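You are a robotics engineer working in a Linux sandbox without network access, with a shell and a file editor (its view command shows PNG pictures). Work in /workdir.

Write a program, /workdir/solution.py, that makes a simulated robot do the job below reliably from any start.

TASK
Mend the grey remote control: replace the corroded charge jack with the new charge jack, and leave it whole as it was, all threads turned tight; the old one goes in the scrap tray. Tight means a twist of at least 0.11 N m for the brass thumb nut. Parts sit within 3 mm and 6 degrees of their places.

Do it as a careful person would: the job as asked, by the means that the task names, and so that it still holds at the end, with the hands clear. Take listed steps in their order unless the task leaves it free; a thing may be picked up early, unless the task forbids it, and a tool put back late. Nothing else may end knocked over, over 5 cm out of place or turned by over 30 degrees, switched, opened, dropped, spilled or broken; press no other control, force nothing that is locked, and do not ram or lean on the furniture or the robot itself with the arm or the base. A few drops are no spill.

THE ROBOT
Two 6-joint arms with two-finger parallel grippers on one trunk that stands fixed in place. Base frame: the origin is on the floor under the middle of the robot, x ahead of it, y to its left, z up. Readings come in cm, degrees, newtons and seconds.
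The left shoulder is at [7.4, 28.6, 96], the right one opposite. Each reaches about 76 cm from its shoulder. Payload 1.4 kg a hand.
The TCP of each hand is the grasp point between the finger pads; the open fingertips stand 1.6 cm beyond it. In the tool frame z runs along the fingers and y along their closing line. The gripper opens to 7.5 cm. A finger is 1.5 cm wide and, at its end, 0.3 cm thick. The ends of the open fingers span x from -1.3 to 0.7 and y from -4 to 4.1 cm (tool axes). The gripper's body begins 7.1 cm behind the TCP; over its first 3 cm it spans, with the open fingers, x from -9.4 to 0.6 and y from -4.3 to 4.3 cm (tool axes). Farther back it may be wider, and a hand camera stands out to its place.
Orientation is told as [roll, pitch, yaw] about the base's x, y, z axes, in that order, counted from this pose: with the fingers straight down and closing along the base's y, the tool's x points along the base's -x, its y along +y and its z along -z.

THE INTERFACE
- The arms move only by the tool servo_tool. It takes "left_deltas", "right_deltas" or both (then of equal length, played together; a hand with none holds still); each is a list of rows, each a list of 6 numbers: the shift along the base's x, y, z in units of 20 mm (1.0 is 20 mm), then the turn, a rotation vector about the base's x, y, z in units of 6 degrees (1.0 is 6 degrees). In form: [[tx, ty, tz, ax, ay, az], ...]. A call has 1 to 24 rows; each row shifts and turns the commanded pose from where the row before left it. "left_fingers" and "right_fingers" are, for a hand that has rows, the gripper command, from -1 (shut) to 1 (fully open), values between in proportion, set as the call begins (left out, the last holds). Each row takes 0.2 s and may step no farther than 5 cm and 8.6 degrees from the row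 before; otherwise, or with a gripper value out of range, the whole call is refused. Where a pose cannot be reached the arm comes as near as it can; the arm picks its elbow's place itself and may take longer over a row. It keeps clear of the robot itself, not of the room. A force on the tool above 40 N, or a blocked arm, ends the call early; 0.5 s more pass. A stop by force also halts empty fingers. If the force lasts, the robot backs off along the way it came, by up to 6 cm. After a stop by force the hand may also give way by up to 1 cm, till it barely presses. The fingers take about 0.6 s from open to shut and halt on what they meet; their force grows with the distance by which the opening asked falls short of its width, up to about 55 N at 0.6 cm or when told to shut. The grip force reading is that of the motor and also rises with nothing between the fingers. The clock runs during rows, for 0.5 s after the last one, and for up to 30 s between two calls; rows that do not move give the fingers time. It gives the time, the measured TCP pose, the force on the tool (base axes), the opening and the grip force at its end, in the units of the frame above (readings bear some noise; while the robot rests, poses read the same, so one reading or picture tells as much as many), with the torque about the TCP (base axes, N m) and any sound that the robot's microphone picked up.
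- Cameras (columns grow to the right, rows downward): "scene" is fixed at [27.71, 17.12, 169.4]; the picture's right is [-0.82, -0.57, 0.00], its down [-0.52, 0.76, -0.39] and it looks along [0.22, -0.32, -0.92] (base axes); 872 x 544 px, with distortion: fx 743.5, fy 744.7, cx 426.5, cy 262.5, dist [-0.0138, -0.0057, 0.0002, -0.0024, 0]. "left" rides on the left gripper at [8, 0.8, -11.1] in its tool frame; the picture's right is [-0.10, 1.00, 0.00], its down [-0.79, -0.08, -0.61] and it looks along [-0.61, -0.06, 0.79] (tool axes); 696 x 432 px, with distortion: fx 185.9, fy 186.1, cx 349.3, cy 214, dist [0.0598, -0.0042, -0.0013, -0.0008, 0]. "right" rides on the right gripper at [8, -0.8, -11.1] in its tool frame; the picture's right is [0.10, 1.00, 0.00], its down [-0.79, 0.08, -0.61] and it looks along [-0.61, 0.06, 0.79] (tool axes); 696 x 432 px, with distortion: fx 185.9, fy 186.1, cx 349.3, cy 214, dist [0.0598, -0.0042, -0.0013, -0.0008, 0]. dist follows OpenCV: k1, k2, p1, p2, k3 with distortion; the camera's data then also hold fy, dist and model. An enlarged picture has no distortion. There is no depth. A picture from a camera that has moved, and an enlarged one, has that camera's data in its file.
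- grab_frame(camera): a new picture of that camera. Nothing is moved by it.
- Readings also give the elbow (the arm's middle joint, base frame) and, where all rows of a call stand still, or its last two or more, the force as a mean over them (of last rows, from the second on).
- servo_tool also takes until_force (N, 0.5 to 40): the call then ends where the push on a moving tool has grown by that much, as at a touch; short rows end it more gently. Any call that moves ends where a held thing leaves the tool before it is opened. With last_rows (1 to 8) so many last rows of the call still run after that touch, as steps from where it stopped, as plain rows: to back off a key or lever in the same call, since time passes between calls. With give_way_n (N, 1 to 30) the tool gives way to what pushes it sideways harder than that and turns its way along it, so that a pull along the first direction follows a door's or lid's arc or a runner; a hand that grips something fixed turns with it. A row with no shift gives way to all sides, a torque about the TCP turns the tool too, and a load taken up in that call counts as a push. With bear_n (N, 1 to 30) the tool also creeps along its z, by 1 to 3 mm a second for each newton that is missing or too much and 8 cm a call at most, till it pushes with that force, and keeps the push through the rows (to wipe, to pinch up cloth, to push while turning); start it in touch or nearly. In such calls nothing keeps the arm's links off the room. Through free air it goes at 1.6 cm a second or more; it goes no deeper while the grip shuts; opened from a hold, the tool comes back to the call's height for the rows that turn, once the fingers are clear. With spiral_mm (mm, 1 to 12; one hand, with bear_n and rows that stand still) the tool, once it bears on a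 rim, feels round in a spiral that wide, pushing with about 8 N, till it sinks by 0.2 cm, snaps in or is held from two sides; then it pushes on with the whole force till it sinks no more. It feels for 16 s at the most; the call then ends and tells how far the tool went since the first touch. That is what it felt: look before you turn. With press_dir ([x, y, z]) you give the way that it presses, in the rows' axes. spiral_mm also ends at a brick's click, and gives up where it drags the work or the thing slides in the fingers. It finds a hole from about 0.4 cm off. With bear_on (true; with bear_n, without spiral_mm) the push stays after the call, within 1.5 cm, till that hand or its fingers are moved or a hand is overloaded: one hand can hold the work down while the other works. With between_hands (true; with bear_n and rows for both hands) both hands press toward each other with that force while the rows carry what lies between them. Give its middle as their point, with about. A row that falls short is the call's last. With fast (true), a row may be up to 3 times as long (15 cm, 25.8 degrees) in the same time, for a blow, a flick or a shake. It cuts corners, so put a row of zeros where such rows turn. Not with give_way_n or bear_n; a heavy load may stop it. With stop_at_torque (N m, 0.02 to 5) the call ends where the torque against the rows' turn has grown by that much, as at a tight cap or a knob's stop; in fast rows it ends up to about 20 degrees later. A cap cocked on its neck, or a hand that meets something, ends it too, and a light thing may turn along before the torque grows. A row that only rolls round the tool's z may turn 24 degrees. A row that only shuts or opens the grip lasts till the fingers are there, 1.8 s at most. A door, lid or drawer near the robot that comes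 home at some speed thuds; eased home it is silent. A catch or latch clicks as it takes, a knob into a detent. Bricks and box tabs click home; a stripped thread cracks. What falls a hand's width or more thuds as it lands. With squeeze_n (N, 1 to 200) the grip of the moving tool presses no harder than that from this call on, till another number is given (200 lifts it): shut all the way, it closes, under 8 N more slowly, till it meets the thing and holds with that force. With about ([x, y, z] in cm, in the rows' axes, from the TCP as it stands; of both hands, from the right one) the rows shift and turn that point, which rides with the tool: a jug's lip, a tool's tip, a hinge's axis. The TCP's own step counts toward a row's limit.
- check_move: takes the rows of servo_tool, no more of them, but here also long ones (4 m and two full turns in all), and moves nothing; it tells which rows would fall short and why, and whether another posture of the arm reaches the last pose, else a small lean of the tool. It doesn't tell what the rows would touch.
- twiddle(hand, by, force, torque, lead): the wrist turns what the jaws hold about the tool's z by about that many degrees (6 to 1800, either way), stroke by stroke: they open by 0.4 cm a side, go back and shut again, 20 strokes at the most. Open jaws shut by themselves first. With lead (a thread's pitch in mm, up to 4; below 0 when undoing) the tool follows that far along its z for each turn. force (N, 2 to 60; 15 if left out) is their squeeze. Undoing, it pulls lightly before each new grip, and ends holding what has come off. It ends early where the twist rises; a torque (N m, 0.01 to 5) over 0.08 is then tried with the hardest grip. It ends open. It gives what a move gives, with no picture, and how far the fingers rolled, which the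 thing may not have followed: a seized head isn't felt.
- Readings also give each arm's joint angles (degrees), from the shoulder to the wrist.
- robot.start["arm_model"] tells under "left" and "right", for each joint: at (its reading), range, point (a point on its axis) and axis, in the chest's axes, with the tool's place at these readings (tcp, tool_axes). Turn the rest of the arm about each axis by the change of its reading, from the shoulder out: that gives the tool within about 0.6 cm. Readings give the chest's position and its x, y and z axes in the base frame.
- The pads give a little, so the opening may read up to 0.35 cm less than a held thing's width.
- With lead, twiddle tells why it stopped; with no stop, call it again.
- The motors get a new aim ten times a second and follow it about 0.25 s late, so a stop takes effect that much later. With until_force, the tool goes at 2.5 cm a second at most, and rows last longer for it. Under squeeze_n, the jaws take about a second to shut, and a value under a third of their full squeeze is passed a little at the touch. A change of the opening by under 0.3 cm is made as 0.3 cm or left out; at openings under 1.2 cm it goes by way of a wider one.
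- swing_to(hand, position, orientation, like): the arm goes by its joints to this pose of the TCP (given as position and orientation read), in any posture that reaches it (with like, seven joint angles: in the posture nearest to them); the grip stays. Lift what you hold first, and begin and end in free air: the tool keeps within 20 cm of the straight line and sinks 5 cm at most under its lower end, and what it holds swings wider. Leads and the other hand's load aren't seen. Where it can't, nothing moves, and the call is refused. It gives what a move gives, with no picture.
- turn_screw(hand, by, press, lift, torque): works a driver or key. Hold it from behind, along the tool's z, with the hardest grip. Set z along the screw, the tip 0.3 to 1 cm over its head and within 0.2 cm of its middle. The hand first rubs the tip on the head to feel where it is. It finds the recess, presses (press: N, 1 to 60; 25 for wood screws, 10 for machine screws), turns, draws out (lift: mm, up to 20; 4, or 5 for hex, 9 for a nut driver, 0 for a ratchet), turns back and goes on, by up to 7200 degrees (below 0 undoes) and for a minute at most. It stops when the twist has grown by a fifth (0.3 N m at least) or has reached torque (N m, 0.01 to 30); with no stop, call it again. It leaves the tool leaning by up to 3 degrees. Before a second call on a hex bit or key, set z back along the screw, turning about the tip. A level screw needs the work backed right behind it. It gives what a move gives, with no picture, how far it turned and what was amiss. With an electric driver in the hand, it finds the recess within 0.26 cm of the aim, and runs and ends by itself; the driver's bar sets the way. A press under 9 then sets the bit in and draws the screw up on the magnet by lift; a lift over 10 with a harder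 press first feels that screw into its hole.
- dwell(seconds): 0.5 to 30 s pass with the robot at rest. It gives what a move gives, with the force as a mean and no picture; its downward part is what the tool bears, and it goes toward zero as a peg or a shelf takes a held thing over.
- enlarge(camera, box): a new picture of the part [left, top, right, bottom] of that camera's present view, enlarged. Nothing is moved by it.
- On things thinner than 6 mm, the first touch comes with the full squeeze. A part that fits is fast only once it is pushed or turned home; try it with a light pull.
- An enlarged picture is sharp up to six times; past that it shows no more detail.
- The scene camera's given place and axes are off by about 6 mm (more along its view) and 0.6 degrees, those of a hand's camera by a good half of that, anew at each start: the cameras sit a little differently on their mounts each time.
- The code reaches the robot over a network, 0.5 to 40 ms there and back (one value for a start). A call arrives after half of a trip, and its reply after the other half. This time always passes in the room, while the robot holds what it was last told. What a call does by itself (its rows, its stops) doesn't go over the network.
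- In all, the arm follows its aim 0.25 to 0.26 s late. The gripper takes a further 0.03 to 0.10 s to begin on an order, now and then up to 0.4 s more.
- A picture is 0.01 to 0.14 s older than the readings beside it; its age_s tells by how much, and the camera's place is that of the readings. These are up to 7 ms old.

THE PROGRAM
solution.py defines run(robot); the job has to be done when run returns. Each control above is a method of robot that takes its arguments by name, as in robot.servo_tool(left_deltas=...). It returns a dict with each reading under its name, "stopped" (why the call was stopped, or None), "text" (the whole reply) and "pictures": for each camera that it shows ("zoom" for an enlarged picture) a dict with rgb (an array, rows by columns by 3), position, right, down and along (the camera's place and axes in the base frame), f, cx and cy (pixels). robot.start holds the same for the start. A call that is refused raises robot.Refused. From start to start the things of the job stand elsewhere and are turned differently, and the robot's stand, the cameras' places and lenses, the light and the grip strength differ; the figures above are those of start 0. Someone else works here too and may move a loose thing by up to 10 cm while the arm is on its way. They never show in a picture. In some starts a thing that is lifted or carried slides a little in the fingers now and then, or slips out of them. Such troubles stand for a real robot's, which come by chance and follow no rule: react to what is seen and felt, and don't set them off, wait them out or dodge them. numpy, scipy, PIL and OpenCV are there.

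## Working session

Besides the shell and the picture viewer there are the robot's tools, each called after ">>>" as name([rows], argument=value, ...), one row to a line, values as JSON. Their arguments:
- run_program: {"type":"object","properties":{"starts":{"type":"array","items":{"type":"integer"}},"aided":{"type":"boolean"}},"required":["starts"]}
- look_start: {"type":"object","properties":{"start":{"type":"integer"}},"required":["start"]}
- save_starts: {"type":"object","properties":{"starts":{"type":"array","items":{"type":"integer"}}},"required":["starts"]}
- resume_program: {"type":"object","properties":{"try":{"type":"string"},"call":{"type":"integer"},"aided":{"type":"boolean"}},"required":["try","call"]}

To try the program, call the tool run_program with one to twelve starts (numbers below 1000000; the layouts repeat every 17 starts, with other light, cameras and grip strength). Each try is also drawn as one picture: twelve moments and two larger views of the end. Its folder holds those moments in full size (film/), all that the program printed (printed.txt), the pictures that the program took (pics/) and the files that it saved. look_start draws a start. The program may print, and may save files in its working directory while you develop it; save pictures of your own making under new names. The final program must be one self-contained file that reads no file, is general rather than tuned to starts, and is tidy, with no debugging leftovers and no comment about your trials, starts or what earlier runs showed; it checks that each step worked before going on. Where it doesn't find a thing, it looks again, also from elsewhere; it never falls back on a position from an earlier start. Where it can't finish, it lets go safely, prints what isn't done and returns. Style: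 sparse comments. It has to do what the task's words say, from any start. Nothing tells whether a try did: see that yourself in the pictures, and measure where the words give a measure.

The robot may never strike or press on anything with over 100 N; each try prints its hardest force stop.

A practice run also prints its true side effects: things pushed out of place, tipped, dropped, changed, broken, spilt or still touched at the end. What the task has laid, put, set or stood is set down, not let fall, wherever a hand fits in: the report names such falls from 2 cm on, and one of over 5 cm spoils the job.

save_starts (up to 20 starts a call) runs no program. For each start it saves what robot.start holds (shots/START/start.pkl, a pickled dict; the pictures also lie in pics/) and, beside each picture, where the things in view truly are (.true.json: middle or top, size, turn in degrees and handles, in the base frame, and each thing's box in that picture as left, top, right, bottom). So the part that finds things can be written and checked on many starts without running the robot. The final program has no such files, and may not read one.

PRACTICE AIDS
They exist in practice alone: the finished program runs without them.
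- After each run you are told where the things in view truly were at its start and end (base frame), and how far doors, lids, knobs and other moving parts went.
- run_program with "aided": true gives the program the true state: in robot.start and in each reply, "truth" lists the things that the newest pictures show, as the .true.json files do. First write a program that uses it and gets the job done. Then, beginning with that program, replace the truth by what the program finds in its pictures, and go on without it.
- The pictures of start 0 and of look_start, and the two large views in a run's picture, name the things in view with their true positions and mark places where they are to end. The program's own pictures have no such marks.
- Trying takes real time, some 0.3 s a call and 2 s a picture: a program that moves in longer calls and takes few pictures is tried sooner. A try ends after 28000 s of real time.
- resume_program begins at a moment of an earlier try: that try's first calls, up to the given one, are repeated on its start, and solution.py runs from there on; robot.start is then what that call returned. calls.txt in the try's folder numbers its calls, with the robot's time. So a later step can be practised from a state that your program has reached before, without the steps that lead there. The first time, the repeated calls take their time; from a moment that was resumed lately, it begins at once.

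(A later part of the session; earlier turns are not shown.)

```bash
cd /workdir && sed -n 520,1035p solution.py
```

```text
class Chain:
    MOVING = [0, 1, 3, 4, 5, 6]

    def __init__(self, model, chest):
        self.start = np.radians(model["at"])[self.MOVING]
        self.points = np.array(model["point"])[self.MOVING] + chest
        axes = np.array(model["axis"])[self.MOVING]
        self.axes = axes / norm(axes, axis=1, keepdims=True)
        self.home = frame(np.add(model["tcp"], chest), model["tool_axes"])
        self.low, self.high = np.radians(model["range"])[self.MOVING].T + [[4 * DEG], [-4 * DEG]]
        self.low[2] = 30 * DEG  # the elbow stays well bent
        self.neutral = np.array([25, 35, 80, 60, 90, 0]) * DEG

    def forward(self, q):
        """Tool pose and its Jacobian."""
        T, points, axes = np.eye(4), [], []
        for point, axis, angle in zip(self.points, self.axes, q - self.start):
            points.append(apply(T, point))
            axes.append(T[:3, :3] @ axis)
            joint = pose(turn=axis * angle)
            joint[:3, 3] = point - joint[:3, :3] @ point
            T = T @ joint
        T = T @ self.home
        return T, np.c_[np.cross(axes, T[:3, 3] - points), axes].T


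def solve(forward, goal, q):
    """Joint angles at which forward gives the goal, or None."""
    for _ in range(30):
        T, J = forward(q)
        error = gap(T, goal)
        if abs(error).max() < 1e-5:
            return q
        step = np.linalg.lstsq(J, error, rcond=None)[0]
        q = q + step * min(1, 0.4 / abs(step).max())
        q[2] = max(q[2], 20 * DEG)
    return None


def eased(n):
    return np.r_[np.arange(1, n), n - 0.4, n - 0.1, n] / n


SAFE_HEIGHT = 11.5


class Arm:
    STIFFNESS = np.array([8000, 8000, 8000, 1000, 1000, 1000])  # N cm per radian
    JERK = np.array([0.14, 0.2, 0.3, 0.07, 0.05, 0.1]) * DEG  # scatter of a small move
    LAG = np.array([[0.6, 0.53, 0.88, 1.25, 1.1, 0.95], [0.6, 0.33, 1.1, 1.25, 1.1, 0.95]]) * DEG  # for each way
    LAG_PER_CM = np.outer([0.024, 0.043], [0, 1, 0, 0, 0, 0]) * DEG  # of reach
    SUBSETS = [np.array(s) for s in itertools.product((False, True), repeat=6) if any(s)]

    def __init__(self, robot, name):
        start = robot.start
        self.robot, self.name = robot, name
        self.side = 1 if name == "left" else -1
        self.chain = Chain(start["arm_model"][name], start["chest position"])
        self.q, self.heard, self.cramped = self.chain.start, "", False
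        self.note(start)
        self.command = self.read
        self.wide = Shot(start["pictures"][name])
        self.mount = self.given_mount = inv(self.read) @ self.wide.given
        self.more_lag = np.zeros((2, 6))
        self.locate(np.eye(4))
        self.other = self.load = self.held = None
        self.aim = self.way = self.push = None

    def note(self, reply):
        get = lambda key: np.array(reply[f"{self.name}_{key}"], float)
        turn = Rotation.from_euler("xyz", get("orientation"), degrees=True).as_rotvec()
        self.read = pose(get("position"), turn) @ FINGERS_DOWN
        told = np.radians(get("joint angles"))[Chain.MOVING]
        exact = solve(self.chain.forward, self.read, told)
        self.q = told if exact is None else exact
        self.width, self.squeeze = float(get("grip_width")), float(get("grip_force"))
        self.force, self.torque = get("ft_force"), get("wrist_torque")
        self.heard += str(reply.get("heard") or "")
        return reply

    # Where the tool truly is: the readings, plus joint offsets learnt from pictures.

    def locate(self, work):
        self.to_work = inv(work)
        self.bias = np.zeros(10)
        self.bias_doubt = np.diag(np.r_[np.full(6, 2 * DEG), 2, 2, 0.7, 5 * DEG] ** 2)
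        self.trim = np.eye(4)
        self.fixes = []

    def modelled(self, q, bias):
        T, J = self.chain.forward(q + bias[:6])
        W = pose(bias[6:9], (0, 0, bias[9])) @ self.to_work
        return W @ T, np.r_[W[:3, :3] @ J[:3], W[:3, :3] @ J[3:]]

    def true(self, q):
        T, J = self.modelled(q, self.bias)
        return T @ self.trim, J

    @property
    def tool(self):
        return self.true(self.q)[0]

    @property
    def camera(self):
        return self.tool @ self.mount

    @property
    def empty(self):
        return not self.load or self.width < max(0.1, self.load.thinnest - 0.4)

    def learn(self, q, camera):
        tool, before, P = camera @ inv(self.mount), self.bias, self.bias_doubt
        for _ in range(3):
            T = self.modelled(q, self.bias)[0]
            H = np.array([gap(T, self.modelled(q, self.bias + d)[0]) for d in 1e-4 * np.eye(10)]).T / 1e-4
            gain = P @ H.T @ inv(H @ P @ H.T + np.diag(spread(0.1, 0.25) ** 2))
            self.bias = before + gain @ (gap(T, tool) + H @ (self.bias - before))
        drift = np.r_[np.full(6, 0.03 * DEG), 0.02, 0.02, 0, 0.03 * DEG]
        self.bias_doubt = P - gain @ H @ P + np.diag(drift ** 2)
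        self.trim = inv(self.modelled(q, self.bias)[0]) @ tool
        self.fixes.append((q, camera))

    def zoom(self, points, masked=True):
        """An enlarged picture of these points, given in the tool's frame, with the hand at rest."""
        uv = np.clip(self.wide.pixels(apply(inv(self.mount), points)), 0, self.wide.size)
        half = np.maximum(np.ptp(uv, axis=0) / 2, self.wide.size / 12)
        middle = np.clip((uv.max(0) + uv.min(0)) / 2, half, self.wide.size - half)
        box = [int(v) for v in (*(middle - half), *(middle + half))]
        take = lambda: Shot(self.robot.enlarge(camera=self.name, box=box)["pictures"]["zoom"])
        shot = take()
        if norm(gap(self.read @ self.given_mount, shot.given)[:3]) > 0.08:
            self.note(self.robot.dwell(seconds=0.5))
            shot = take()
            self.given_mount = inv(self.read) @ shot.given
        if masked:
            self.mask(shot)
        return shot

    def mask(self, shot):
        for outline in finger_outlines(self.width):
            shot.hide(apply(inv(self.mount), outline), hull=False)
        shot.hide(apply(inv(self.mount), corners((-9.4, -4.6, -13), (0.7, 4.6, -6.6))))

    def fix(self):
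        """Find the tool's true pose from the remote's edges, if they are in view."""
        view, edges = inv(self.mount), carried(inv(self.tool), REMOTE_EDGES)
        self.wide.clear[:] = 1
        self.mask(self.wide)
        keep, uv, _ = self.wide.visible(carried(view, edges))
        near = edges[keep, 0][(abs(uv - self.wide.centre + (0, 30)) < (200, 130)).all(1)]
        tracking = self.fixes and len(near) > 100 and norm((self.fixes[-1][1] - self.camera)[:3, 3]) < 5
        if keep.sum() < 150 and not tracking or self.camera[2, 3] < 12:
            return False
        for wide_search in (False, True) if tracking or self.fixes and len(near) > 170 else (True, True):
            if wide_search:
                shot = self.zoom(np.concatenate([edges[keep, 0] + c for c in corners((-3, -3, 0), (3, 3, 0))]))
                guesses = [pose((0, 0, z), (0, 0, a * DEG)) for z in range(-2, 3) for a in range(-12, 13, 3)]
                search = spread(3, 4), 0.25 * shot.f, guesses
            else:
                shot = self.zoom(np.concatenate([near + 0.5, near - 0.5]))
                search = spread(0.5, 0.5), 0.05 * shot.f
            if self.load:
                shot.hide(apply(view @ self.held, self.load.corners()))
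            D, share, count = shot.match(view, edges, *search)
            for _ in range(3 if wide_search else int(share < 0.65)):
                tilts = [raised(turned(D, (a * DEG, b * DEG, 0), apply(D, edges[:, 0].mean(0))), z / 6)
                         for a, b, z in itertools.product((-4, 0, 4), repeat=3)]
                again = shot.match(view, edges, search[0], 0.06 * shot.f, tilts)
                if again[1] > share + 0.02:
                    D, share, count = again
            needed = (150 if wide_search else 85) if tracking else 120 if self.fixes else 220
            if share > 0.5 and count > needed:
                self.learn(self.q, self.tool @ inv(D) @ self.mount)
                return True
        return False

    def find_fingers(self):
        """Correct the camera's place on the hand from where it sees the open fingers."""
        shot = self.zoom(corners((-1, -5.5, -3), (1.5, 5.5, 2.5)), masked=False)
        guesses = [pose(self.mount[:3, 2] * d) for d in np.arange(-1.2, 1.3, 0.3)]
        D, share, _ = shot.match(inv(self.mount), finger_edges(self.width), spread(1, 0.15), 0.08 * shot.f, guesses)
        if share > 0.6:
            self.mount, fixes = inv(D) @ self.mount, self.fixes
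            self.locate(inv(self.to_work))
            for q, camera in fixes:
                self.learn(q, camera)
        return share > 0.6

    # Moving: every joint sticks until its command leads by that joint's lag.

    def posture(self, goal, q=None):
        q = solve(self.true, goal, self.chain.neutral if q is None else q)
        return q if q is not None and (q >= self.chain.low).all() and (q <= self.chain.high).all() else None

    def reaches(self, goal):
        """Whether the arm gets there without folding up on itself."""
        postures = (self.posture(raised(goal, height)) for height in (-1, 3))
        return all(q is not None and q[2] < 150 * DEG and q[3] > -70 * DEG for q in postures)

    def leant(self, T, degrees):
        """The pose with the wrist leant toward the shoulder."""
        tips = apply(T, TIPS)
        axis = np.cross(UP, apply(self.to_work, self.chain.points[0]) - tips)
        return turned(T, axis / norm(axis) * degrees * DEG, tips)

    def nearest(self, goal):
        """The goal, leant a little if the arm would have to stretch for it."""
        for degrees in range(15):
            q = solve(self.true, self.leant(goal, degrees), self.q)
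            if q is not None and q[2] > self.chain.low[2] - 2 * DEG:
                return self.leant(goal, degrees)
        return goal

    def above(self, T, height):
        """A posture with the fingertips over those of T, at this height or more."""
        T = raised(T, max(0, height - apply(T, TIPS)[2]))
        for share, degrees in itertools.product((0, 0.2, 0.5), (*range(0, 50, 6), -12, -24, -36)):
            q = self.posture(self.leant(turned(T, (0, 0, -share * yaw_of(T) * DEG), apply(T, TIPS)), degrees))
            if q is not None:
                return q
        raise Trouble(f"a place is out of the {self.name} arm's reach")

    def send(self, commands, opening=None, **options):
        rows = []
        longest = np.array([4.5, 8.2 * DEG]) * (3 if options.get("fast") else 1)
        for q in commands:
            T = self.chain.forward(q)[0]
            step = gap(self.command, T)
            n = int((norm(step.reshape(2, 3), axis=1) / longest).max()) + 1
            rows += [(step / n / spread(2, 6)).tolist()] * n
            self.command = T
        if opening is not None:
            options[f"{self.name}_fingers"] = float(np.clip(opening / 3.75 - 1, -1, 1))
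        rows = rows or [[0.0] * 6]
        for i in range(0, len(rows), 24):
            reply = self.note(self.robot.servo_tool(**{f"{self.name}_deltas": rows[i:i + 24]}, **options))
            why = reply["stopped"] or next((key for key in reply if "out of reach" in key), None)
            if why:
                self.cramped = "out of reach" in why
                for arm in (self, self.other):
                    arm.note(reply)
                    arm.command = arm.read
                    arm.anchor()
                raise (Jolt if "force" in why else Trouble)(f"the {self.name} arm stopped: {why}")

    def anchor(self):
        """Set the command outright, where the hand is: summed rows drift, and a stop loses it."""
        self.aim, T = None, self.chain.forward(self.at_ease(self.q))[0]
        angles = Rotation.from_matrix((T @ FINGERS_DOWN)[:3, :3]).as_euler("xyz", degrees=True)
        with contextlib.suppress(self.robot.Refused):
            self.note(self.robot.swing_to(hand=self.name, position=T[:3, 3].tolist(), orientation=angles.tolist(),
                                          like=np.insert(self.q / DEG, 2, 0).tolist()))
            self.command = T

    def lead(self, q, way):
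        """The command's lead for joints going this way (-1 to 1 each)."""
        reach = norm((self.chain.forward(q)[0][:3, 3] - self.chain.points[0])[:2])
        lag = self.LAG + self.LAG_PER_CM * reach + self.more_lag
        return (lag[0] - lag[1]) / 2 + way * lag.mean(0)

    def at_ease(self, q):
        return q + self.lead(q, 0) + self.strain(q)

    def strain(self, q, force=(0, 0, 0), twist=0.0, point=TIPS):
        """The further lead that bears the load and exerts a force (N) and a twist (N m)."""
        T, J = self.true(q)
        force = np.add(force, (0, 0, self.load.weight if self.load else 0))
        torque = np.cross(T[:3, :3] @ point, force) + (0, 0, 100 * twist)
        return J.T @ np.r_[force, torque] / self.STIFFNESS

    def follow(self, path, learn=False, force=(0, 0, 0), **options):
        """Run through joint postures, then take the strain off the joints."""
        aim, ways, commands = self.q, [np.zeros(6)], []
        for q in path:
            going = (abs(q - aim) > self.JERK / 2) | ((q - aim) * ways[-1] > 0)
            ways.append(np.where(going, np.sign(q - aim), ways[-1]))
            lead = self.lead(q, ways[-1]) + self.strain(q, force)
            if len(path) > 1 and not commands:
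                commands.append(aim + lead)
            aim = np.where(going, q, aim)
            commands.append(aim + lead)
        self.aim, way = None, ways[-1]
        self.send(commands + commands[-1:] * 2 + [self.at_ease(aim)], **options)
        if learn:
            steady = (np.array(ways[-5:]) * way >= 0).all(0)
            short = np.clip(0.5 * (aim - self.q) * way, -0.2 * DEG, 0.2 * DEG) * steady
            self.more_lag = np.clip(self.more_lag + short * [way > 0, way < 0], -0.7 * DEG, 0.7 * DEG)

    def line_to(self, goal, step, q):
        """Postures along a straight line, slowing toward its end."""
        start = self.true(q)[0]
        way = gap(start, goal)
        n = int(max(norm(way[:3]) / step, norm(way[3:]) / (7 * DEG))) + 1
        path = []
        for share in eased(n):
            q = solve(self.true, advanced(start, way * share), q)
            if q is None:
                raise Trouble(f"a place is out of the {self.name} arm's reach")
            path.append(q)
        return path

    def go(self, goal, step=1.5, **options):
        self.follow(self.line_to(self.nearest(goal), step, self.q), **options)

    def travel(self, goal, height=SAFE_HEIGHT, opening=None):
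        """Rise, cross over by the joints, and come down to the goal."""
        self.anchor()
        if self.cramped:  # the wrist is first leant away from the trunk
            self.cramped = False
            self.go(raised(self.leant(self.tool, -15), 1))
        here, there = apply(self.tool, TIPS), apply(goal, TIPS)
        if norm((there - here)[:2]) < 1.2 and norm(gap(self.tool, goal)[3:]) < 10 * DEG:
            height = max(here[2], there[2])
        up, over = self.above(self.tool, height), self.above(goal, height)
        n = int(abs((over - up) / (np.array([4, 4, 5, 7, 7, 7]) * DEG)).max()) + 1
        path = self.line_to(self.true(up)[0], 1.5, self.q)
        if opening is not None and here[2] < 8.5:  # the fingers only open once they are clear
            self.follow(path)
            path = []
        for share in eased(n):
            q = up + (over - up) * share
            T = self.true(q)[0]
            path.append(q if apply(T, TIPS)[2] > height - 0.3 else self.above(T, height))
        if there[2] < height:
            path += self.line_to(self.true(self.above(goal, 0))[0], 1.5, over)
        self.follow(path, True, opening=opening)

    def drive(self, stages, point=TIPS):
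        """Move in contact. A stage is a goal, the force to exert there and a number of rows."""
        if self.aim is None:
            self.aim, self.way, self.push = self.q, np.zeros(6), self.strain(self.q)
        commands = []
        for goal, force, rows in stages:
            q = self.line_to(goal, 5, self.aim)[-1]
            step, push = q - self.aim, self.strain(q, force, point=point)
            self.way = np.where(abs(step) > 0.15 * DEG, np.sign(step), self.way * (0, 1, 1, 0, 0, 0))
            commands += list(np.linspace(self.aim + self.push, q + push, rows + 1)[1:] + self.lead(q, self.way))
            self.aim, self.push = q, push
        self.send(commands + commands[-1:])

    def bears(self, stages, point=TIPS):
        """Drive where a part may give suddenly; false if the jolt stopped the move."""
        with contextlib.suppress(Jolt):
            self.drive(stages, point)
            return True
        return False

    def jacobian(self, point):
        T, J = self.true(self.q)
        J[:3] += np.cross(J[3:].T, T[:3, :3] @ point).T
        return J

    def straight_pull(self):
        """A pull of 1 N upward, aimed so that the hand springs nearly straight up when it comes free."""
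        J = self.jacobian(TIPS)[:3]
        force = np.linalg.solve(J / self.STIFFNESS @ J.T, UP)
        return force / force[2] * (0.7, 0.7, 1)

    def relax(self):
        self.aim = None
        self.send([self.at_ease(self.q)])

    def miss(self, goal, point):
        return gap(self.tool @ pose(point), goal @ pose(point))

    def nudge(self, goal, slack, point):
        """One small move, by those joints that give the best chance of ending within the slack."""
        A, wanted = self.jacobian(point) / slack[:, None], self.miss(goal, point) / slack
        options = []
        for moving in self.SUBSETS:
            step = np.zeros(6)
            B = A[:, moving]
            step[moving] = np.linalg.solve(B.T @ B + np.diag((0.03 * norm(B, axis=0)) ** 2), B.T @ wanted)
            step[abs(step) < self.JERK / 2] = 0
            scatter = np.hypot(norm(A * (step != 0) * (self.JERK + 0.03 * abs(step)), axis=1), 0.2)
            left = abs(A @ step - wanted)
            options.append(((log_ndtr((1 - left) / scatter) + log_ndtr((1 + left) / scatter)).sum(), step))
        step = max(options, key=lambda option: option[0])[1]
        self.follow([self.q + step], True)

    def settle(self, goal, slack, point=TIPS, tries=6):
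        for _ in range(tries):
            if (abs(self.miss(goal, point)) < slack).all():
                return True
            self.nudge(goal, slack, point)
        return (abs(self.miss(goal, point)) < slack).all()

    def align(self, goal, slack, point=TIPS, looks=5):
        """Settle on the goal until a picture confirms it."""
        goal = self.nearest(goal)
        for _ in range(looks):
            self.fix()
            if (abs(self.miss(goal, point)) < slack).all():
                return True
            self.settle(goal, 0.8 * slack, point, 3)
        return False

    def grip(self, opening, **options):
        self.send([], opening, **options)


# ---------------------------------------------------------------- finding, picking and placing

def slack(x, y, z, degrees=1.5):
    return spread(np.array([x, y, z]), degrees)


def sweeps_from(spot, obstacles):
    """The ways to slide the clamp in behind a part and wipe it outward: cost, the clamp's poses, the part's end."""
    case, *others = obstacles
    bar, part = wire(box_edges([((-0.9, -2.8, 0), (0.9, 2, 1))]), 0.7), [(0, 0, 0.3)]

    def worth(place):
        room = clearance([place], others)
        return min(clearance([(*place[:2], 3)], [case]), room + 0.5, over_mat(place), 3) + 0.4 * min(room, 3)

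    def drawn_out(T):
        return [T] + (drawn_out(T @ pose((0, 1.5, 0))) if clearance(apply(T, bar), [case]) < 0.5 else [])

    def given_way(T, points, least):
        places = (T @ pose((0, y, 0)) for y in (0, 0.3, 0.65, 1))
        return next((place for place in places if clearance(apply(place, points), others) > least), None)

    for yaw, sense, overlap in itertools.product(range(0, 360, 10), (1, -1), (0.7, 1.7)):
        entry = drawn_out(flat(*spot[:2], 0.35, yaw) @ pose((-2.5 * sense, 2.8 - overlap, 0)))[::-1]
        if len(entry) > 7 or clearance(np.concatenate([apply(T, bar) for T in entry]), others) < 0.2:
            continue
        for straight, bend in (0, 0), (0, 7), (0, 14), (2, 7), (2, 14):
            path, end, best = entry, (*spot[:2], 0.3), worth((*spot[:2], 0.3)) + 0.3
            for step in range(7):
                turn = bend * DEG * (step >= straight)
                T = given_way(turned(path[-1], (0, 0, sense * turn), end) @ pose((1.3 * sense, -turn, 0)), bar, 0.2)
                along = -9 if T is None else apply(inv(T), end)[1] - turn  # in a bend the part slides toward the end
                pushed = given_way(T @ pose((1.9 * sense, along, 0)), part, 0.9) if along > -3.4 else None
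                if pushed is None or (inv(T) @ pushed)[1, 3] < -2.6:
                    break
                path, end = [*path, T], pushed[:3, 3]
                if worth(end) > best + 0.3:
                    best = worth(end)
                    yield step / 8 - overlap - best, path + drawn_out(T @ pose((-0.3 * sense, 0.3, 0))), end


class Bench:
    VIEWS = [(3, 13, 17, 0), (-1, 15, 14, 10), (-2, 10, 16, -35), (10, 16, 15, -60), (-4, 3, 15, -80), (12, 18, 17, 0)]

    def __init__(self, robot):
        self.robot = robot
        self.left, self.right = self.arms = Arm(robot, "left"), Arm(robot, "right")
        self.left.other, self.right.other = self.right, self.left
        self.parts = self.nut, self.clamp, self.pack, self.old, self.new, self.tray = make_parts()
        for part in self.parts[:4]:
            part.pose = part.seat
        self.resting, self.chosen = set(), []

    def fitter(self, part):
        return self.left if part.yaw < 0 else self.right

    def rest(self, arm):
        if arm not in self.resting:
            arm.travel(arm.to_work @ hand_at(29, 36 * arm.side, BENCH_HEIGHT + 19, -20 * arm.side, -11))
            self.resting.add(arm)

    def use(self, arm):
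        """Give this arm the room."""
        self.rest(arm.other)
        self.resting.discard(arm)
        return arm

    def views(self, arm):
        """Take the hand from one view of its side of the mat to the next."""
        for x, y, z, yaw in self.VIEWS:
            self.use(arm).travel(hand_at(x, 4 + y * arm.side, z, yaw * arm.side, -5), 14,
                                 opening=None if arm.load else 7.5)
            yield

    def get_bearings(self):
        pictures = dict(self.robot.start["pictures"])
        for height in BENCH_HEIGHT + np.array([0, 0, 4, -4]):
            shots = {name: Shot(pictures[name]) for name in ("scene", "left", "right")}
            for arm in self.arms:
                arm.mask(shots[arm.name])
            _, work = max((spot_remote(s, height) for s in shots.values()), key=lambda found: found[0])
            for arm in self.arms:
                arm.locate(work)
            if all(self.calibrate(arm, height) for arm in self.arms):
                self.find(self.tray)
                self.find(self.new)
                return
            for arm in self.arms:
                self.rest(arm)
            for name in shots:
                pictures[name] = self.robot.grab_frame(camera=name)["pictures"][name]
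        raise Trouble("the remote control was not found")

    def calibrate(self, arm, height):
        for _ in self.views(arm):
            shot = Shot(self.robot.grab_frame(camera=arm.name)["pictures"][arm.name])
            arm.mask(shot)
            score, work = spot_remote(shot, height)
            if score > 0.36 and (score > 0.45 or norm(apply(arm.to_work, work[:3, 3])) < 12):
                arm.locate(work)
            if arm.fix():
                break
        else:
            return False
        for part in self.tray, self.new:
            if part.pose is None:
                self.recognise(arm, part, self.patches_on_mat(arm), [UPRIGHT])
        for x, y, yaw in ((-3, 19, 0), (-3, 15, 20), (0, 22, -15)):
            arm.travel(hand_at(x, 4 + y * arm.side, 9, yaw * arm.side))
            if arm.find_fingers():
                return True
        return False

    # Seeing the parts.
```

```bash
cd /workdir && sed -n 1035,1420p solution.py
```

```text
    @staticmethod
    def picture(arm, points, hidden):
        shot = arm.zoom(apply(inv(arm.tool), points))
        for place, low, high in hidden:
            shot.hide(apply(inv(arm.camera) @ place, corners(low, high)))
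        return shot

    def sight(self, arm, part, place, reach=1.5, lies=None):
        """Fit the part near this pose; given lies, in the best of them and turned any way.

        Gives the pose, the share of its edges that match and the share that is in view.
        """
        around = apply(place, part.corners(np.array([reach, reach, 0.5])))
        rays = np.linspace(apply(place, part.corners(-0.2)), arm.camera[:3, 3], 40)
        in_front = [box for box in self.loose_things(part)
                    if clearance(np.concatenate(rays), [box]) < 0 < clearance(rays[0], [box])]
        shot = self.picture(arm, around, HOLLOW_REMOTE + in_front if place[2, 3] < 2.5 else [])
        view, fits = inv(arm.camera) @ place, []
        sunk = norm((place - self.new.seat)[:3, 3]) < 1  # the jack's empty seat has the jack's outline
        for lie in lies or [part.lie]:
            part.lay(lie)
            middle, edges = part.box.mean(0), np.copy(part.marked if lies else part.edges)
            if sunk:
                edges = OLD_JACK_TOP if part is self.old else NEW_JACK_TOP
            elif over_mat(place[:3, 3]) < 0:
                edges[:, 4] = ANY
            scale = shot.f / apply(view, middle)[2]
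            turns = [0] if part.round else range(0, 360, 8) if lies else range(-10, 11, 5)
            vague = sunk or part.tumbled and not part.long  # its size tells too little of its distance
            guesses = [turned(pose((0, 0, z)), (0, 0, turn * DEG), middle)
                       for turn in turns for z in ((0,) if lies or vague else (-0.6, 0, 0.6))]
            doubt = np.r_[1, 1, 0.06 if vague else 0.3, np.radians([0.7, 0.7, 0.1 if part.round else 8])]
            D, share, count = shot.match(view, edges, doubt, reach * scale, guesses, max(2, round(scale / 20)))
            shown = [shot.share_shown(carried(T, edges)) for T in (view, view @ D)]
            score = count * (2 - 1 / max(share, 0.01)) - (12 if part.long else 4) * part.tumbled
            fits.append((score, lie, place @ D, share * (shown[1] > 0.6 * shown[0]), shown[bool(lies)]))
        _, lie, found, *shares = max(fits, key=lambda fit: fit[0])
        part.lay(lie)
        if part is self.tray:  # its rim's two edges are easily mixed up, so its height is taken as known
            ray = apply(found, middle) - arm.camera[:3, 3]
            found = pose(ray * (place - found)[2, 3] / ray[2]) @ levelled(found)
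        return found, *shares

    def survey(self, arm, places, remote=REMOTE_BOXES):
        """The colours at these places, and whether each is clear of all that is known."""
        shot = self.picture(arm, places[::7, ::7].reshape(-1, 3), remote + self.loose_things())
        return shot.colours(apply(inv(arm.camera), places))

    def patches_on_mat(self, arm):
        """All that isn't blue; then all that is red or yellow, as things may touch."""
        places = grid(MAT[0] + 0.5, MAT[1] - 0.5, 0.7, 0.15)
        rgb, shown = self.survey(arm, places)
        warmth = sum(tints(rgb))
        return [patch for least in (0.55 * np.percentile(warmth[shown], 30), 0.7)
                for patch in blobs(shown & (warmth > least), places - (0, 0, 0.7), 5)]

    def patches_beside_mat(self, arm, hue):
        """All that stands out from the bare bench and has this hue, if one is given."""
        places = grid(MAT[0] - (4, 8), MAT[1] + 3, -0.5, 0.15)
        rgb, shown = self.survey(arm, places)
        shown &= (over_mat(places) < 0) & (sum(tints(rgb)) > -0.1)
        looks = np.dstack([*tints(rgb), np.log(rgb.mean(-1) + 8) / 4])
        odd = norm(looks - np.median(looks[shown], axis=0), axis=-1) > 0.16
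        return blobs(shown & odd & (hue is None or hue(rgb)), places + (0, 0, 0.5 - MAT_THICKNESS), 5)

    def recognise(self, arm, part, patches, lies):
        """Note the part's pose if it is one of these patches."""
        for patch in patches:
            middle, sides, _ = cv2.minAreaRect(patch[:, :2].astype(np.float32))
            part.lay(UPRIGHT)
            if clearance([(*middle, 0.7)], self.obstacles()) > 0 and all(
                    0.4 * size < side < size + 3 for size, side in zip(part.size, sorted(sides))):
                guess = flat(*middle, patch[0, 2]) @ pose(-part.box.mean(0) * (1, 1, 0))
                place, share, shown = self.sight(arm, part, guess, 1 + part.size[1] / 2, lies)
                plain = min(over_mat(middle), over_mat(place[:3, 3])) > 0.5 and norm((place - arm.camera)[:3, 3]) < 38
                free = clearance([place[:3, 3] + (0, 0, 2)], KEEP_OUT) > 0
                if share > (0.62 if plain or part.long else 0.78) and shown > 0.6 and free:
                    # Bare faces look alike, so a part that is being righted goes on the same way round.
                    mistaken = part is not self.clamp and part.rolling @ place[:3, :3] @ part.righting < -0.8
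                    part.pose = place @ flat(0, 0, 0, 180 * mistaken)
                    return True
        return False

    def search_bench(self, part):
        if part.lost_at is None:
            arms = self.arms if part.yaw < 0 or part is self.tray else self.arms[::-1]
        else:
            arms = self.arms if part.lost_at[1] > 4 else self.arms[::-1]
        for arm in arms:
            for _ in self.views(arm):
                arm.fix()
                if (self.recognise(arm, part, self.patches_on_mat(arm), part.lies)
                        or self.recognise(arm, part, self.patches_beside_mat(arm, part.hue), part.lies)):
                    return True
                if part is self.old and self.tray.pose is not None:
                    place, share, shown = self.sight(arm, part, raised(self.tray.pose, 0.4), 4, part.lies)
                    if share > 0.7 and shown > 0.6:
                        part.pose = place
                        return True
        return False

    def search_seat(self, part):
        if part.seat is None:
            return False
        part.lay(UPRIGHT)
        arm, view = self.use(self.fitter(part)), raised(part.seat @ part.grip(self.seat_pitch(part)), 3.5)
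        if part in (self.old, self.new):  # from there the case's end wall would hide it
            view = hand_at(3, 11, 10, 0)
        arm.travel(view, opening=5)
        self.seated(arm, part)
        return part.pose is not None

    def ends_in_view(self, arm, part):
        """The rays from the camera to both ends of the largest patch of the part's hue about the remote."""
        arm.fix()
        places, eye = grid((-9, -13), (19, 22), 6, 0.1), arm.camera[:3, 3]
        shot = self.picture(arm, places[::7, ::7].reshape(-1, 3), [])
        rgb, shown = shot.colours(apply(inv(arm.camera), places))
        patch = max(blobs(shown & part.hue(rgb), places), key=len, default=places[0, :2])
        middle, sides, angle = cv2.minAreaRect(patch[:, :2].astype(np.float32))
        lying = flat(*middle, patch[0, 2], angle + 90 * (sides[0] > sides[1]))
        return [(eye, apply(lying, (0, way * (max(sides) - min(sides) / 2), 0)) - eye) for way in (-0.5, 0.5)]

    def search_askew(self, part):
        """Look from several sides for a long part that lies on the remote or leans on it, and move it to the mat."""
        arm, earlier = self.fitter(part), []
        for _ in self.views(arm) if part.long else ():
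            rays = self.ends_in_view(arm, part)
            for others in earlier:
                ends, misses = map(np.array, zip(*map(crossing, rays, others)))
                if norm(rays[0][0] - others[0][0]) > 9 * max(1, *misses) and 7.5 < norm(ends[1] - ends[0]) < 11:
                    if not 3 < ends[:, 2].mean() < 11:
                        return False
                    self.fish_out(part, ends[np.argsort(part.facing * ends[:, 1])])
                    return self.search_bench(part)
            earlier += [rays, rays[::-1]]
        return False

    def peek_under(self, part, side, half):
        """How sharply something breaks the soft shade along this side of the case, and where."""
        arm, view = self.choose([(abs(yaw) / 30 + pitch / 15, 7.5, arm, side @ hand_at(-3.5, 0, 8, yaw, pitch))
                                 for arm in self.arms for yaw in range(-80, 81, 20) for pitch in (-25, -11)])
        self.use(arm).travel(view, opening=7.5)
        arm.fix()
        places = apply(side, grid((-2.4, -half - 0.5), (3, half + 0.5), 0.8, 0.07))
        rgb, shown = self.survey(arm, places, HOLLOW_REMOTE)
        shown = cv2.erode(shown.astype(np.uint8), np.ones((13, 13), np.uint8))[1:-1] > 0
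        edges = norm(np.diff(np.log(cv2.GaussianBlur(rgb, (0, 0), 1) + 20), 2, axis=0), axis=-1) * shown
        sharp = cv2.GaussianBlur(np.clip(edges - 5 * np.median(edges[shown]), 0, 0.04) / 0.04, (0, 0), 9)
        x, y, _ = places[1:-1].reshape(-1, 3)[sharp.argmax()]
        return sharp.max(), self.sight(arm, part, flat(x, y), 2, [UPRIGHT])[0][:3, 3]

    def search_under_case(self, part):
        sharpest, spot = 0.12, None
        for side in () if part.long else OPEN_SIDES:
            with contextlib.suppress(NoRoom):
                sharpness, place = self.peek_under(part, *side)
                if sharpness > sharpest:
                    sharpest, spot = sharpness, place
        if spot is not None:
            self.sweep_out(part, spot)
        return spot is not None and self.search_bench(part)

    def find(self, part):
        """Unless its place is known, look for the part on the bench, in and on the remote and under the case."""
        searches = [self.search_seat, self.search_askew]
        over_case = part.lost_at is not None and clearance([(*part.lost_at[:2], 3)], REMOTE_BOXES[:1]) < 4
        searches.insert(2 * over_case, self.search_bench)
        if part.pose is None and not any(search(part) for search in (*searches, self.search_under_case)):
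            raise Trouble(f"the {part.name} was not found")

    def seated(self, arm, part):
        arm.fix()
        part.pose, share, _ = self.sight(arm, part, part.seat, 0.8)
        if share < (0.34 if part in (self.nut, self.old) else 0.55):  # their edges are faint
            part.lose(part.seat)
            return False
        return (abs(gap(part.pose, raised(part.seat, -0.12))) < slack(0.3, 0.3, 0.37, 5.5)).all()

    def still_there(self, arm, part):
        """Whether the part lies about where it was; its pose is noted anew."""
        place, share, shown = self.sight(arm, part, levelled(part.pose))
        if shown < 0.45:
            return True
        if share < (0.5 if part.tumbled else 0.55):
            part.lose(part.pose)
            return False
        part.pose, shift = place, gap(part.pose, place)
        return norm(shift[:2]) < 2 and abs(shift[5]) < 15 * DEG

    def check(self, arm, part):
        if not self.still_there(arm, part):
            raise Trouble(f"the {part.name} has moved")

    def check_load(self, arm):
        """See how the part sits in the fingers now."""
        part, tips = arm.load, pose(TIPS)
        if arm.empty:
            raise Trouble(f"the {part.name} slipped from the fingers")
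        shot = arm.zoom(apply(arm.held, part.corners(0.8)))
        edges = carried(inv(tips) @ arm.held, part.edges)
        scale, turns = shot.f / 14, [0] if part.round else (0, -6, 6)
        guesses = [pose((0, 0, z), (0, turn * DEG, 0)) for z in (0, 0.4, -0.4) for turn in turns]
        doubt = np.r_[0.15, 0.05, 0.2, np.radians([0.5, 1 if part.round else 4, 0.5])]
        D, share, _ = shot.match(inv(arm.mount) @ tips, edges, doubt, 0.5 * scale, guesses, max(2, round(scale / 20)))
        if share > 0.55:
            seen, middle = tips @ D @ inv(tips) @ arm.held, part.box.mean(0)
            # A small part's distance is seen badly, so along the line of sight the likeliest shift is taken.
            ray, likely = apply(seen, middle) - arm.mount[:3, 3], np.array([0.08, 0.05, 0.2])
            shift, ray = (apply(seen, middle) - apply(arm.held, middle)) / likely, ray / norm(ray)
            back = -(ray / likely) @ shift / (norm(ray / likely) ** 2 + (part.size.max() / 0.3) ** 2)
            arm.held = pose(back * ray) @ seen

    # Choosing grips and places.

    def loose_things(self, but=None):
        return [(part.pose, *part.box) for part in self.parts if part.pose is not None and part is not but]

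    def obstacles(self, but=None):
        loose = self.loose_things(but)
        if but and but.pose is not None and but.pose[2, 3] < -0.6:
            loose.append((np.eye(4), (*MAT[0], -MAT_THICKNESS), (*MAT[1], -0.2)))
        return REMOTE_BOXES + KEEP_OUT + [(self.left.to_work, *TRUNK)] + loose

    def choose(self, options, but=None, least=0.1, proviso=lambda option: True):
        """Of options (cost, opening, arm, tool pose, ...) the cheapest that is in reach and has room.

        A pose that was chosen before is dearer, as it may not have worked.
        """
        points, boxes = {width: hand_points(width) for width in {o[1] for o in options}}, self.obstacles(but)
        rated = []
        for option in options:
            cost, opening, _, tool = option[:4]
            room = clearance(apply(tool, points[opening]), boxes)
            repeats = sum((abs(tool - T) < (0.1, 0.1, 0.1, 2)).all() for T in self.chosen)
            rated.append((cost + repeats ** 2 / 2 + 2.5 / np.clip(room, 0.1, 1 + least), room, option))
        for _, room, option in sorted(rated, key=lambda entry: entry[0]):
            if room > least and option[2].reaches(option[3]) and proviso(option):
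                self.chosen.append(option[3])
                return option[2:]
        raise NoRoom("no hand has room there")

    def seat_pitch(self, part):
        """The least lean at which the hand reaches the part's seat with a bent elbow: a stretched arm jerks."""
        for elbow, pitch in itertools.product((50, 40, 30), [-11] if part is self.nut else range(-11, -32, -4)):
            q = self.fitter(part).posture(raised(part.seat, 2) @ part.grip(pitch))
            if q is not None and q[2] > elbow * DEG:
                return pitch
        raise Trouble(f"the {part.name}'s place is out of reach")

    def useful_grips(self, part):
        """The hands, leans and turns that serve to fit the part or, if it has tumbled, to tip it back."""
        if part is self.old:
            return [*itertools.product([self.left], (0, -11, -25), range(0, 360, 90))]
        if part.tumbled:
            leans, turns = ((0, -11, -25), (0, 180)) if part.long else ((33, -38), range(0, 360, 90))
            return [(arm, *grip) for grip in itertools.product(leans, turns)
                    if part.tipping(part.grip(*grip)) is not None for arm in self.arms]
        turns = range(0, 360, 20) if part.round else [0]
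        return [*itertools.product([self.fitter(part)], [self.seat_pitch(part)], turns)]

    def grip_options(self, part):
        """The useful grips, and dearer ones that only serve to move the part."""
        useful = self.useful_grips(part)
        turns = range(0, 360, 20 if part.round else 180 if part.long else 90)
        leans = {0, -11, -25, -38, *(lean for _, lean, _ in useful)}
        shifts = [(0, 0, 0)] + {self.clamp: [(0, -2.5, 0), (0, 3.5, 0)], self.pack: [(0, 0, 0.7)]}.get(part, [])
        for hand, lean, turn, roll, shift in itertools.product(self.arms, leans, turns, (0, -15, 15), shifts):
            serves = (hand, lean, turn) in useful and roll == 0 and not any(shift)
            grip = pose(shift) @ part.grip(lean, turn)
            axis = flat(0, 0, 0, part.yaw + turn)[:3, 0]
            tips = apply(grip, TIPS)
            rolled = turned(raised(grip, max(0, abs(roll) / 22 - tips[2])), axis * roll * DEG, tips)
            detour = 3 + abs(lean + 11) / 40 + abs(roll) / 20 + 2 * any(shift)
            cost = abs(yaw_of(part.pose @ grip) - part.yaw) / 300 if serves else detour
            yield cost, part.across(grip) + 1.4, hand, part.pose @ rolled, rolled, grip, serves

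    def close_on(self, arm, part, goal, grip, squeeze=35):
        """Shut the fingers on the part, which has the grip `grip` with the tool at `goal`."""
        aslant = inv(part.pose) @ goal
        across = part.across(grip)
        error = gap(np.eye(4), inv(arm.tool) @ goal) * (1, 0, 1, 0, 1, 0)
        arm.grip(0, squeeze_n=squeeze)
        if not across - 0.4 < arm.width < part.across(aslant) + 0.2:
            arm.grip(across + 1.2)
            part.lose(part.pose)
            raise Trouble(f"the fingers missed the {part.name}")
        arm.held = advanced(np.eye(4), error) @ inv(aslant if arm.width > across + 0.2 else grip)
        arm.load, part.pose = part, None

    def release(self, arm, room=1.1):
        part, arm.load = arm.load, None
        part.pose = arm.tool @ arm.held
        arm.relax()
        arm.grip(arm.width + room)
        return part

    def comes_free(self, arm, lift=0.7):
        """Try the held part with a light pull; it stays lifted if it comes."""
        arm.fix()
        start = arm.tool
        arm.go(raised(start, lift), 0.25)
        arm.fix()
        free = arm.tool[2, 3] - start[2, 3] > 0.45 * lift
        if not free:
            arm.go(start, 0.25)
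        return free

    def let_go_in_seat(self, arm):
        self.release(arm)
        arm.go(raised(arm.tool, 2.5), 0.5)

    def grasp(self, hand, part, rolled, grip):
        """Lift the part off the bench, coming in the pose `rolled` to get the grip `grip`."""
        self.use(hand).travel(raised(part.pose @ rolled, part.size[2] + 1.5), opening=part.across(grip) + 1.4)
        hand.fix()
        for height in (part.size[2] - 0.3, 0):
            self.check(hand, part)
            hand.go(raised(part.pose @ rolled, height), 0.5)
            hand.settle(raised(part.pose @ rolled, height), slack(0.2, 0.2, 0.3 if height else 0.12, 2.5))
        self.check(hand, part)
        hand.settle(part.pose @ rolled, slack(0.12, 0.12, 0.1, 2.5))
        body = apply(part.pose, part.points)
        lift = max([(*step, 1.5) for step in [(0, 0), *circle(1, 4)]],  # clear of the case's lower edge
                   key=lambda step: min(clearance(body + step, REMOTE_BOXES[:1]), 0.6))
        self.close_on(hand, part, part.pose @ rolled, grip)
        hand.go(pose(lift) @ hand.tool, 0.5)
        self.check_load(hand)

    def fish_out(self, part, ends):
        """Move a long part to the mat, of which only the places of its ends are known."""
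        part.lay(UPRIGHT)
        part.facing *= -1  # should the grip fail, it may lie the other way round
        middle, options, over_rim = between(*ends), [], 6.05 + part.core[2] / 6
        for arm, turn, pitch, shift, room in itertools.product(
                self.arms, (90, -90), (10, 0, -11, -25, -38), (0, 1, -1.5), (1.8, 1.1)):
            x, y, z = apply(middle, (0, part.hold[0] - part.box[:, 1].mean() + shift, 0))
            tool = hand_at(x, y, max(z - 1, over_rim * (z > 5.7)) + 2, yaw_of(middle) + turn, pitch)
            lean = np.arcsin(middle[:3, 2] @ tool[:3, 0]) / DEG
            options.append((abs(lean + 11) / 15 + abs(shift) - room, part.core[0] + room, arm, tool, room))
        arm, over, room = self.choose(options, part)
        self.use(arm).travel(raised(over, 3.5), 13, part.core[0] + room)
        (eye, a), (_, b) = self.ends_in_view(arm, part)
        across = np.cross(a, b) / norm(np.cross(a, b))
        seen = between(*(ends - np.outer(np.clip((ends - eye) @ across, -1, 1), across)))
        over = levelled(seen) @ inv(levelled(middle)) @ over
        arm.settle(raised(over, 2.5), slack(0.15, 0.15, 0.4, 3))
        self.touch_down(arm, over, (0, 0.5, 1, 1.5, 2))
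        arm.grip(0, squeeze_n=35)
        arm.load, arm.held = part, inv(arm.tool) @ raised(seen, -0.9) @ pose(-part.box.mean(0))
        if arm.empty or not self.comes_free(arm, 1.2):
            self.let_go_in_seat(arm)
            part.lose(seen)
            raise Trouble(f"the {part.name} does not come off the remote control")
        arm.go(raised(arm.tool, 3), 0.5)
        self.park(arm)
        part.lose(part.pose)

    def plan_sweep(self, spot):
        """The best sweep that a hand can make with the clamp held by its tongue."""
        clamp, options = self.clamp, []
        boxes, sweeps = [HOLLOW_REMOTE[0], *self.obstacles(clamp)[1:]], [*sweeps_from(spot, self.obstacles(clamp))]
        for arm, turn, pitch in itertools.product(self.arms, (90, -90), (-5, -22, -38)):
            grip = hand_at(0, 6.2, 0.7, turn, pitch)
            at_once, passed_over = (self.can_take(arm, clamp, T, grip) for T in (clamp.pose, flat(-6, 2, 0, 30)))
            for tilt, roll in itertools.product((0, 12), (0, 18, -18, 35, -35)) if at_once or passed_over else ():
                leant = turned(pose((0, 0, abs(roll) / 80)), np.radians((tilt, roll, 0)), (0, -2.8, 0))
                options += [(cost + (tilt + abs(roll)) / 40 - at_once, arm, grip, leant, *way) for cost, *way in sweeps]
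        for _, arm, grip, leant, path, end in sorted(options, key=lambda option: option[0]):
            path, points = [T @ leant for T in path], np.r_[apply(grip, hand_points(1.8)), clamp.wire]
            if all(clearance(apply(T, points), boxes) > 0.25 for T in path[::-1]) and all(
                    arm.reaches(T @ grip) for T in path):
                return arm, grip, path, end
        raise NoRoom("no hand gets at it there")

    def sweep_out(self, part, spot):
        """Get a small part away from the case, with the clamp for a wiper."""
        clamp = self.clamp
        part.lose(pose(spot))
        self.find(clamp)
        if part.long or clamp.tumbled or clamp.pose[2, 3] > 1:
            raise Trouble(f"the {part.name} lies where no hand gets at it")
        arm, grip, path, end = self.plan_sweep(spot)
        if not self.can_take(arm, clamp, clamp.pose, grip):
            self.pick(clamp)
```

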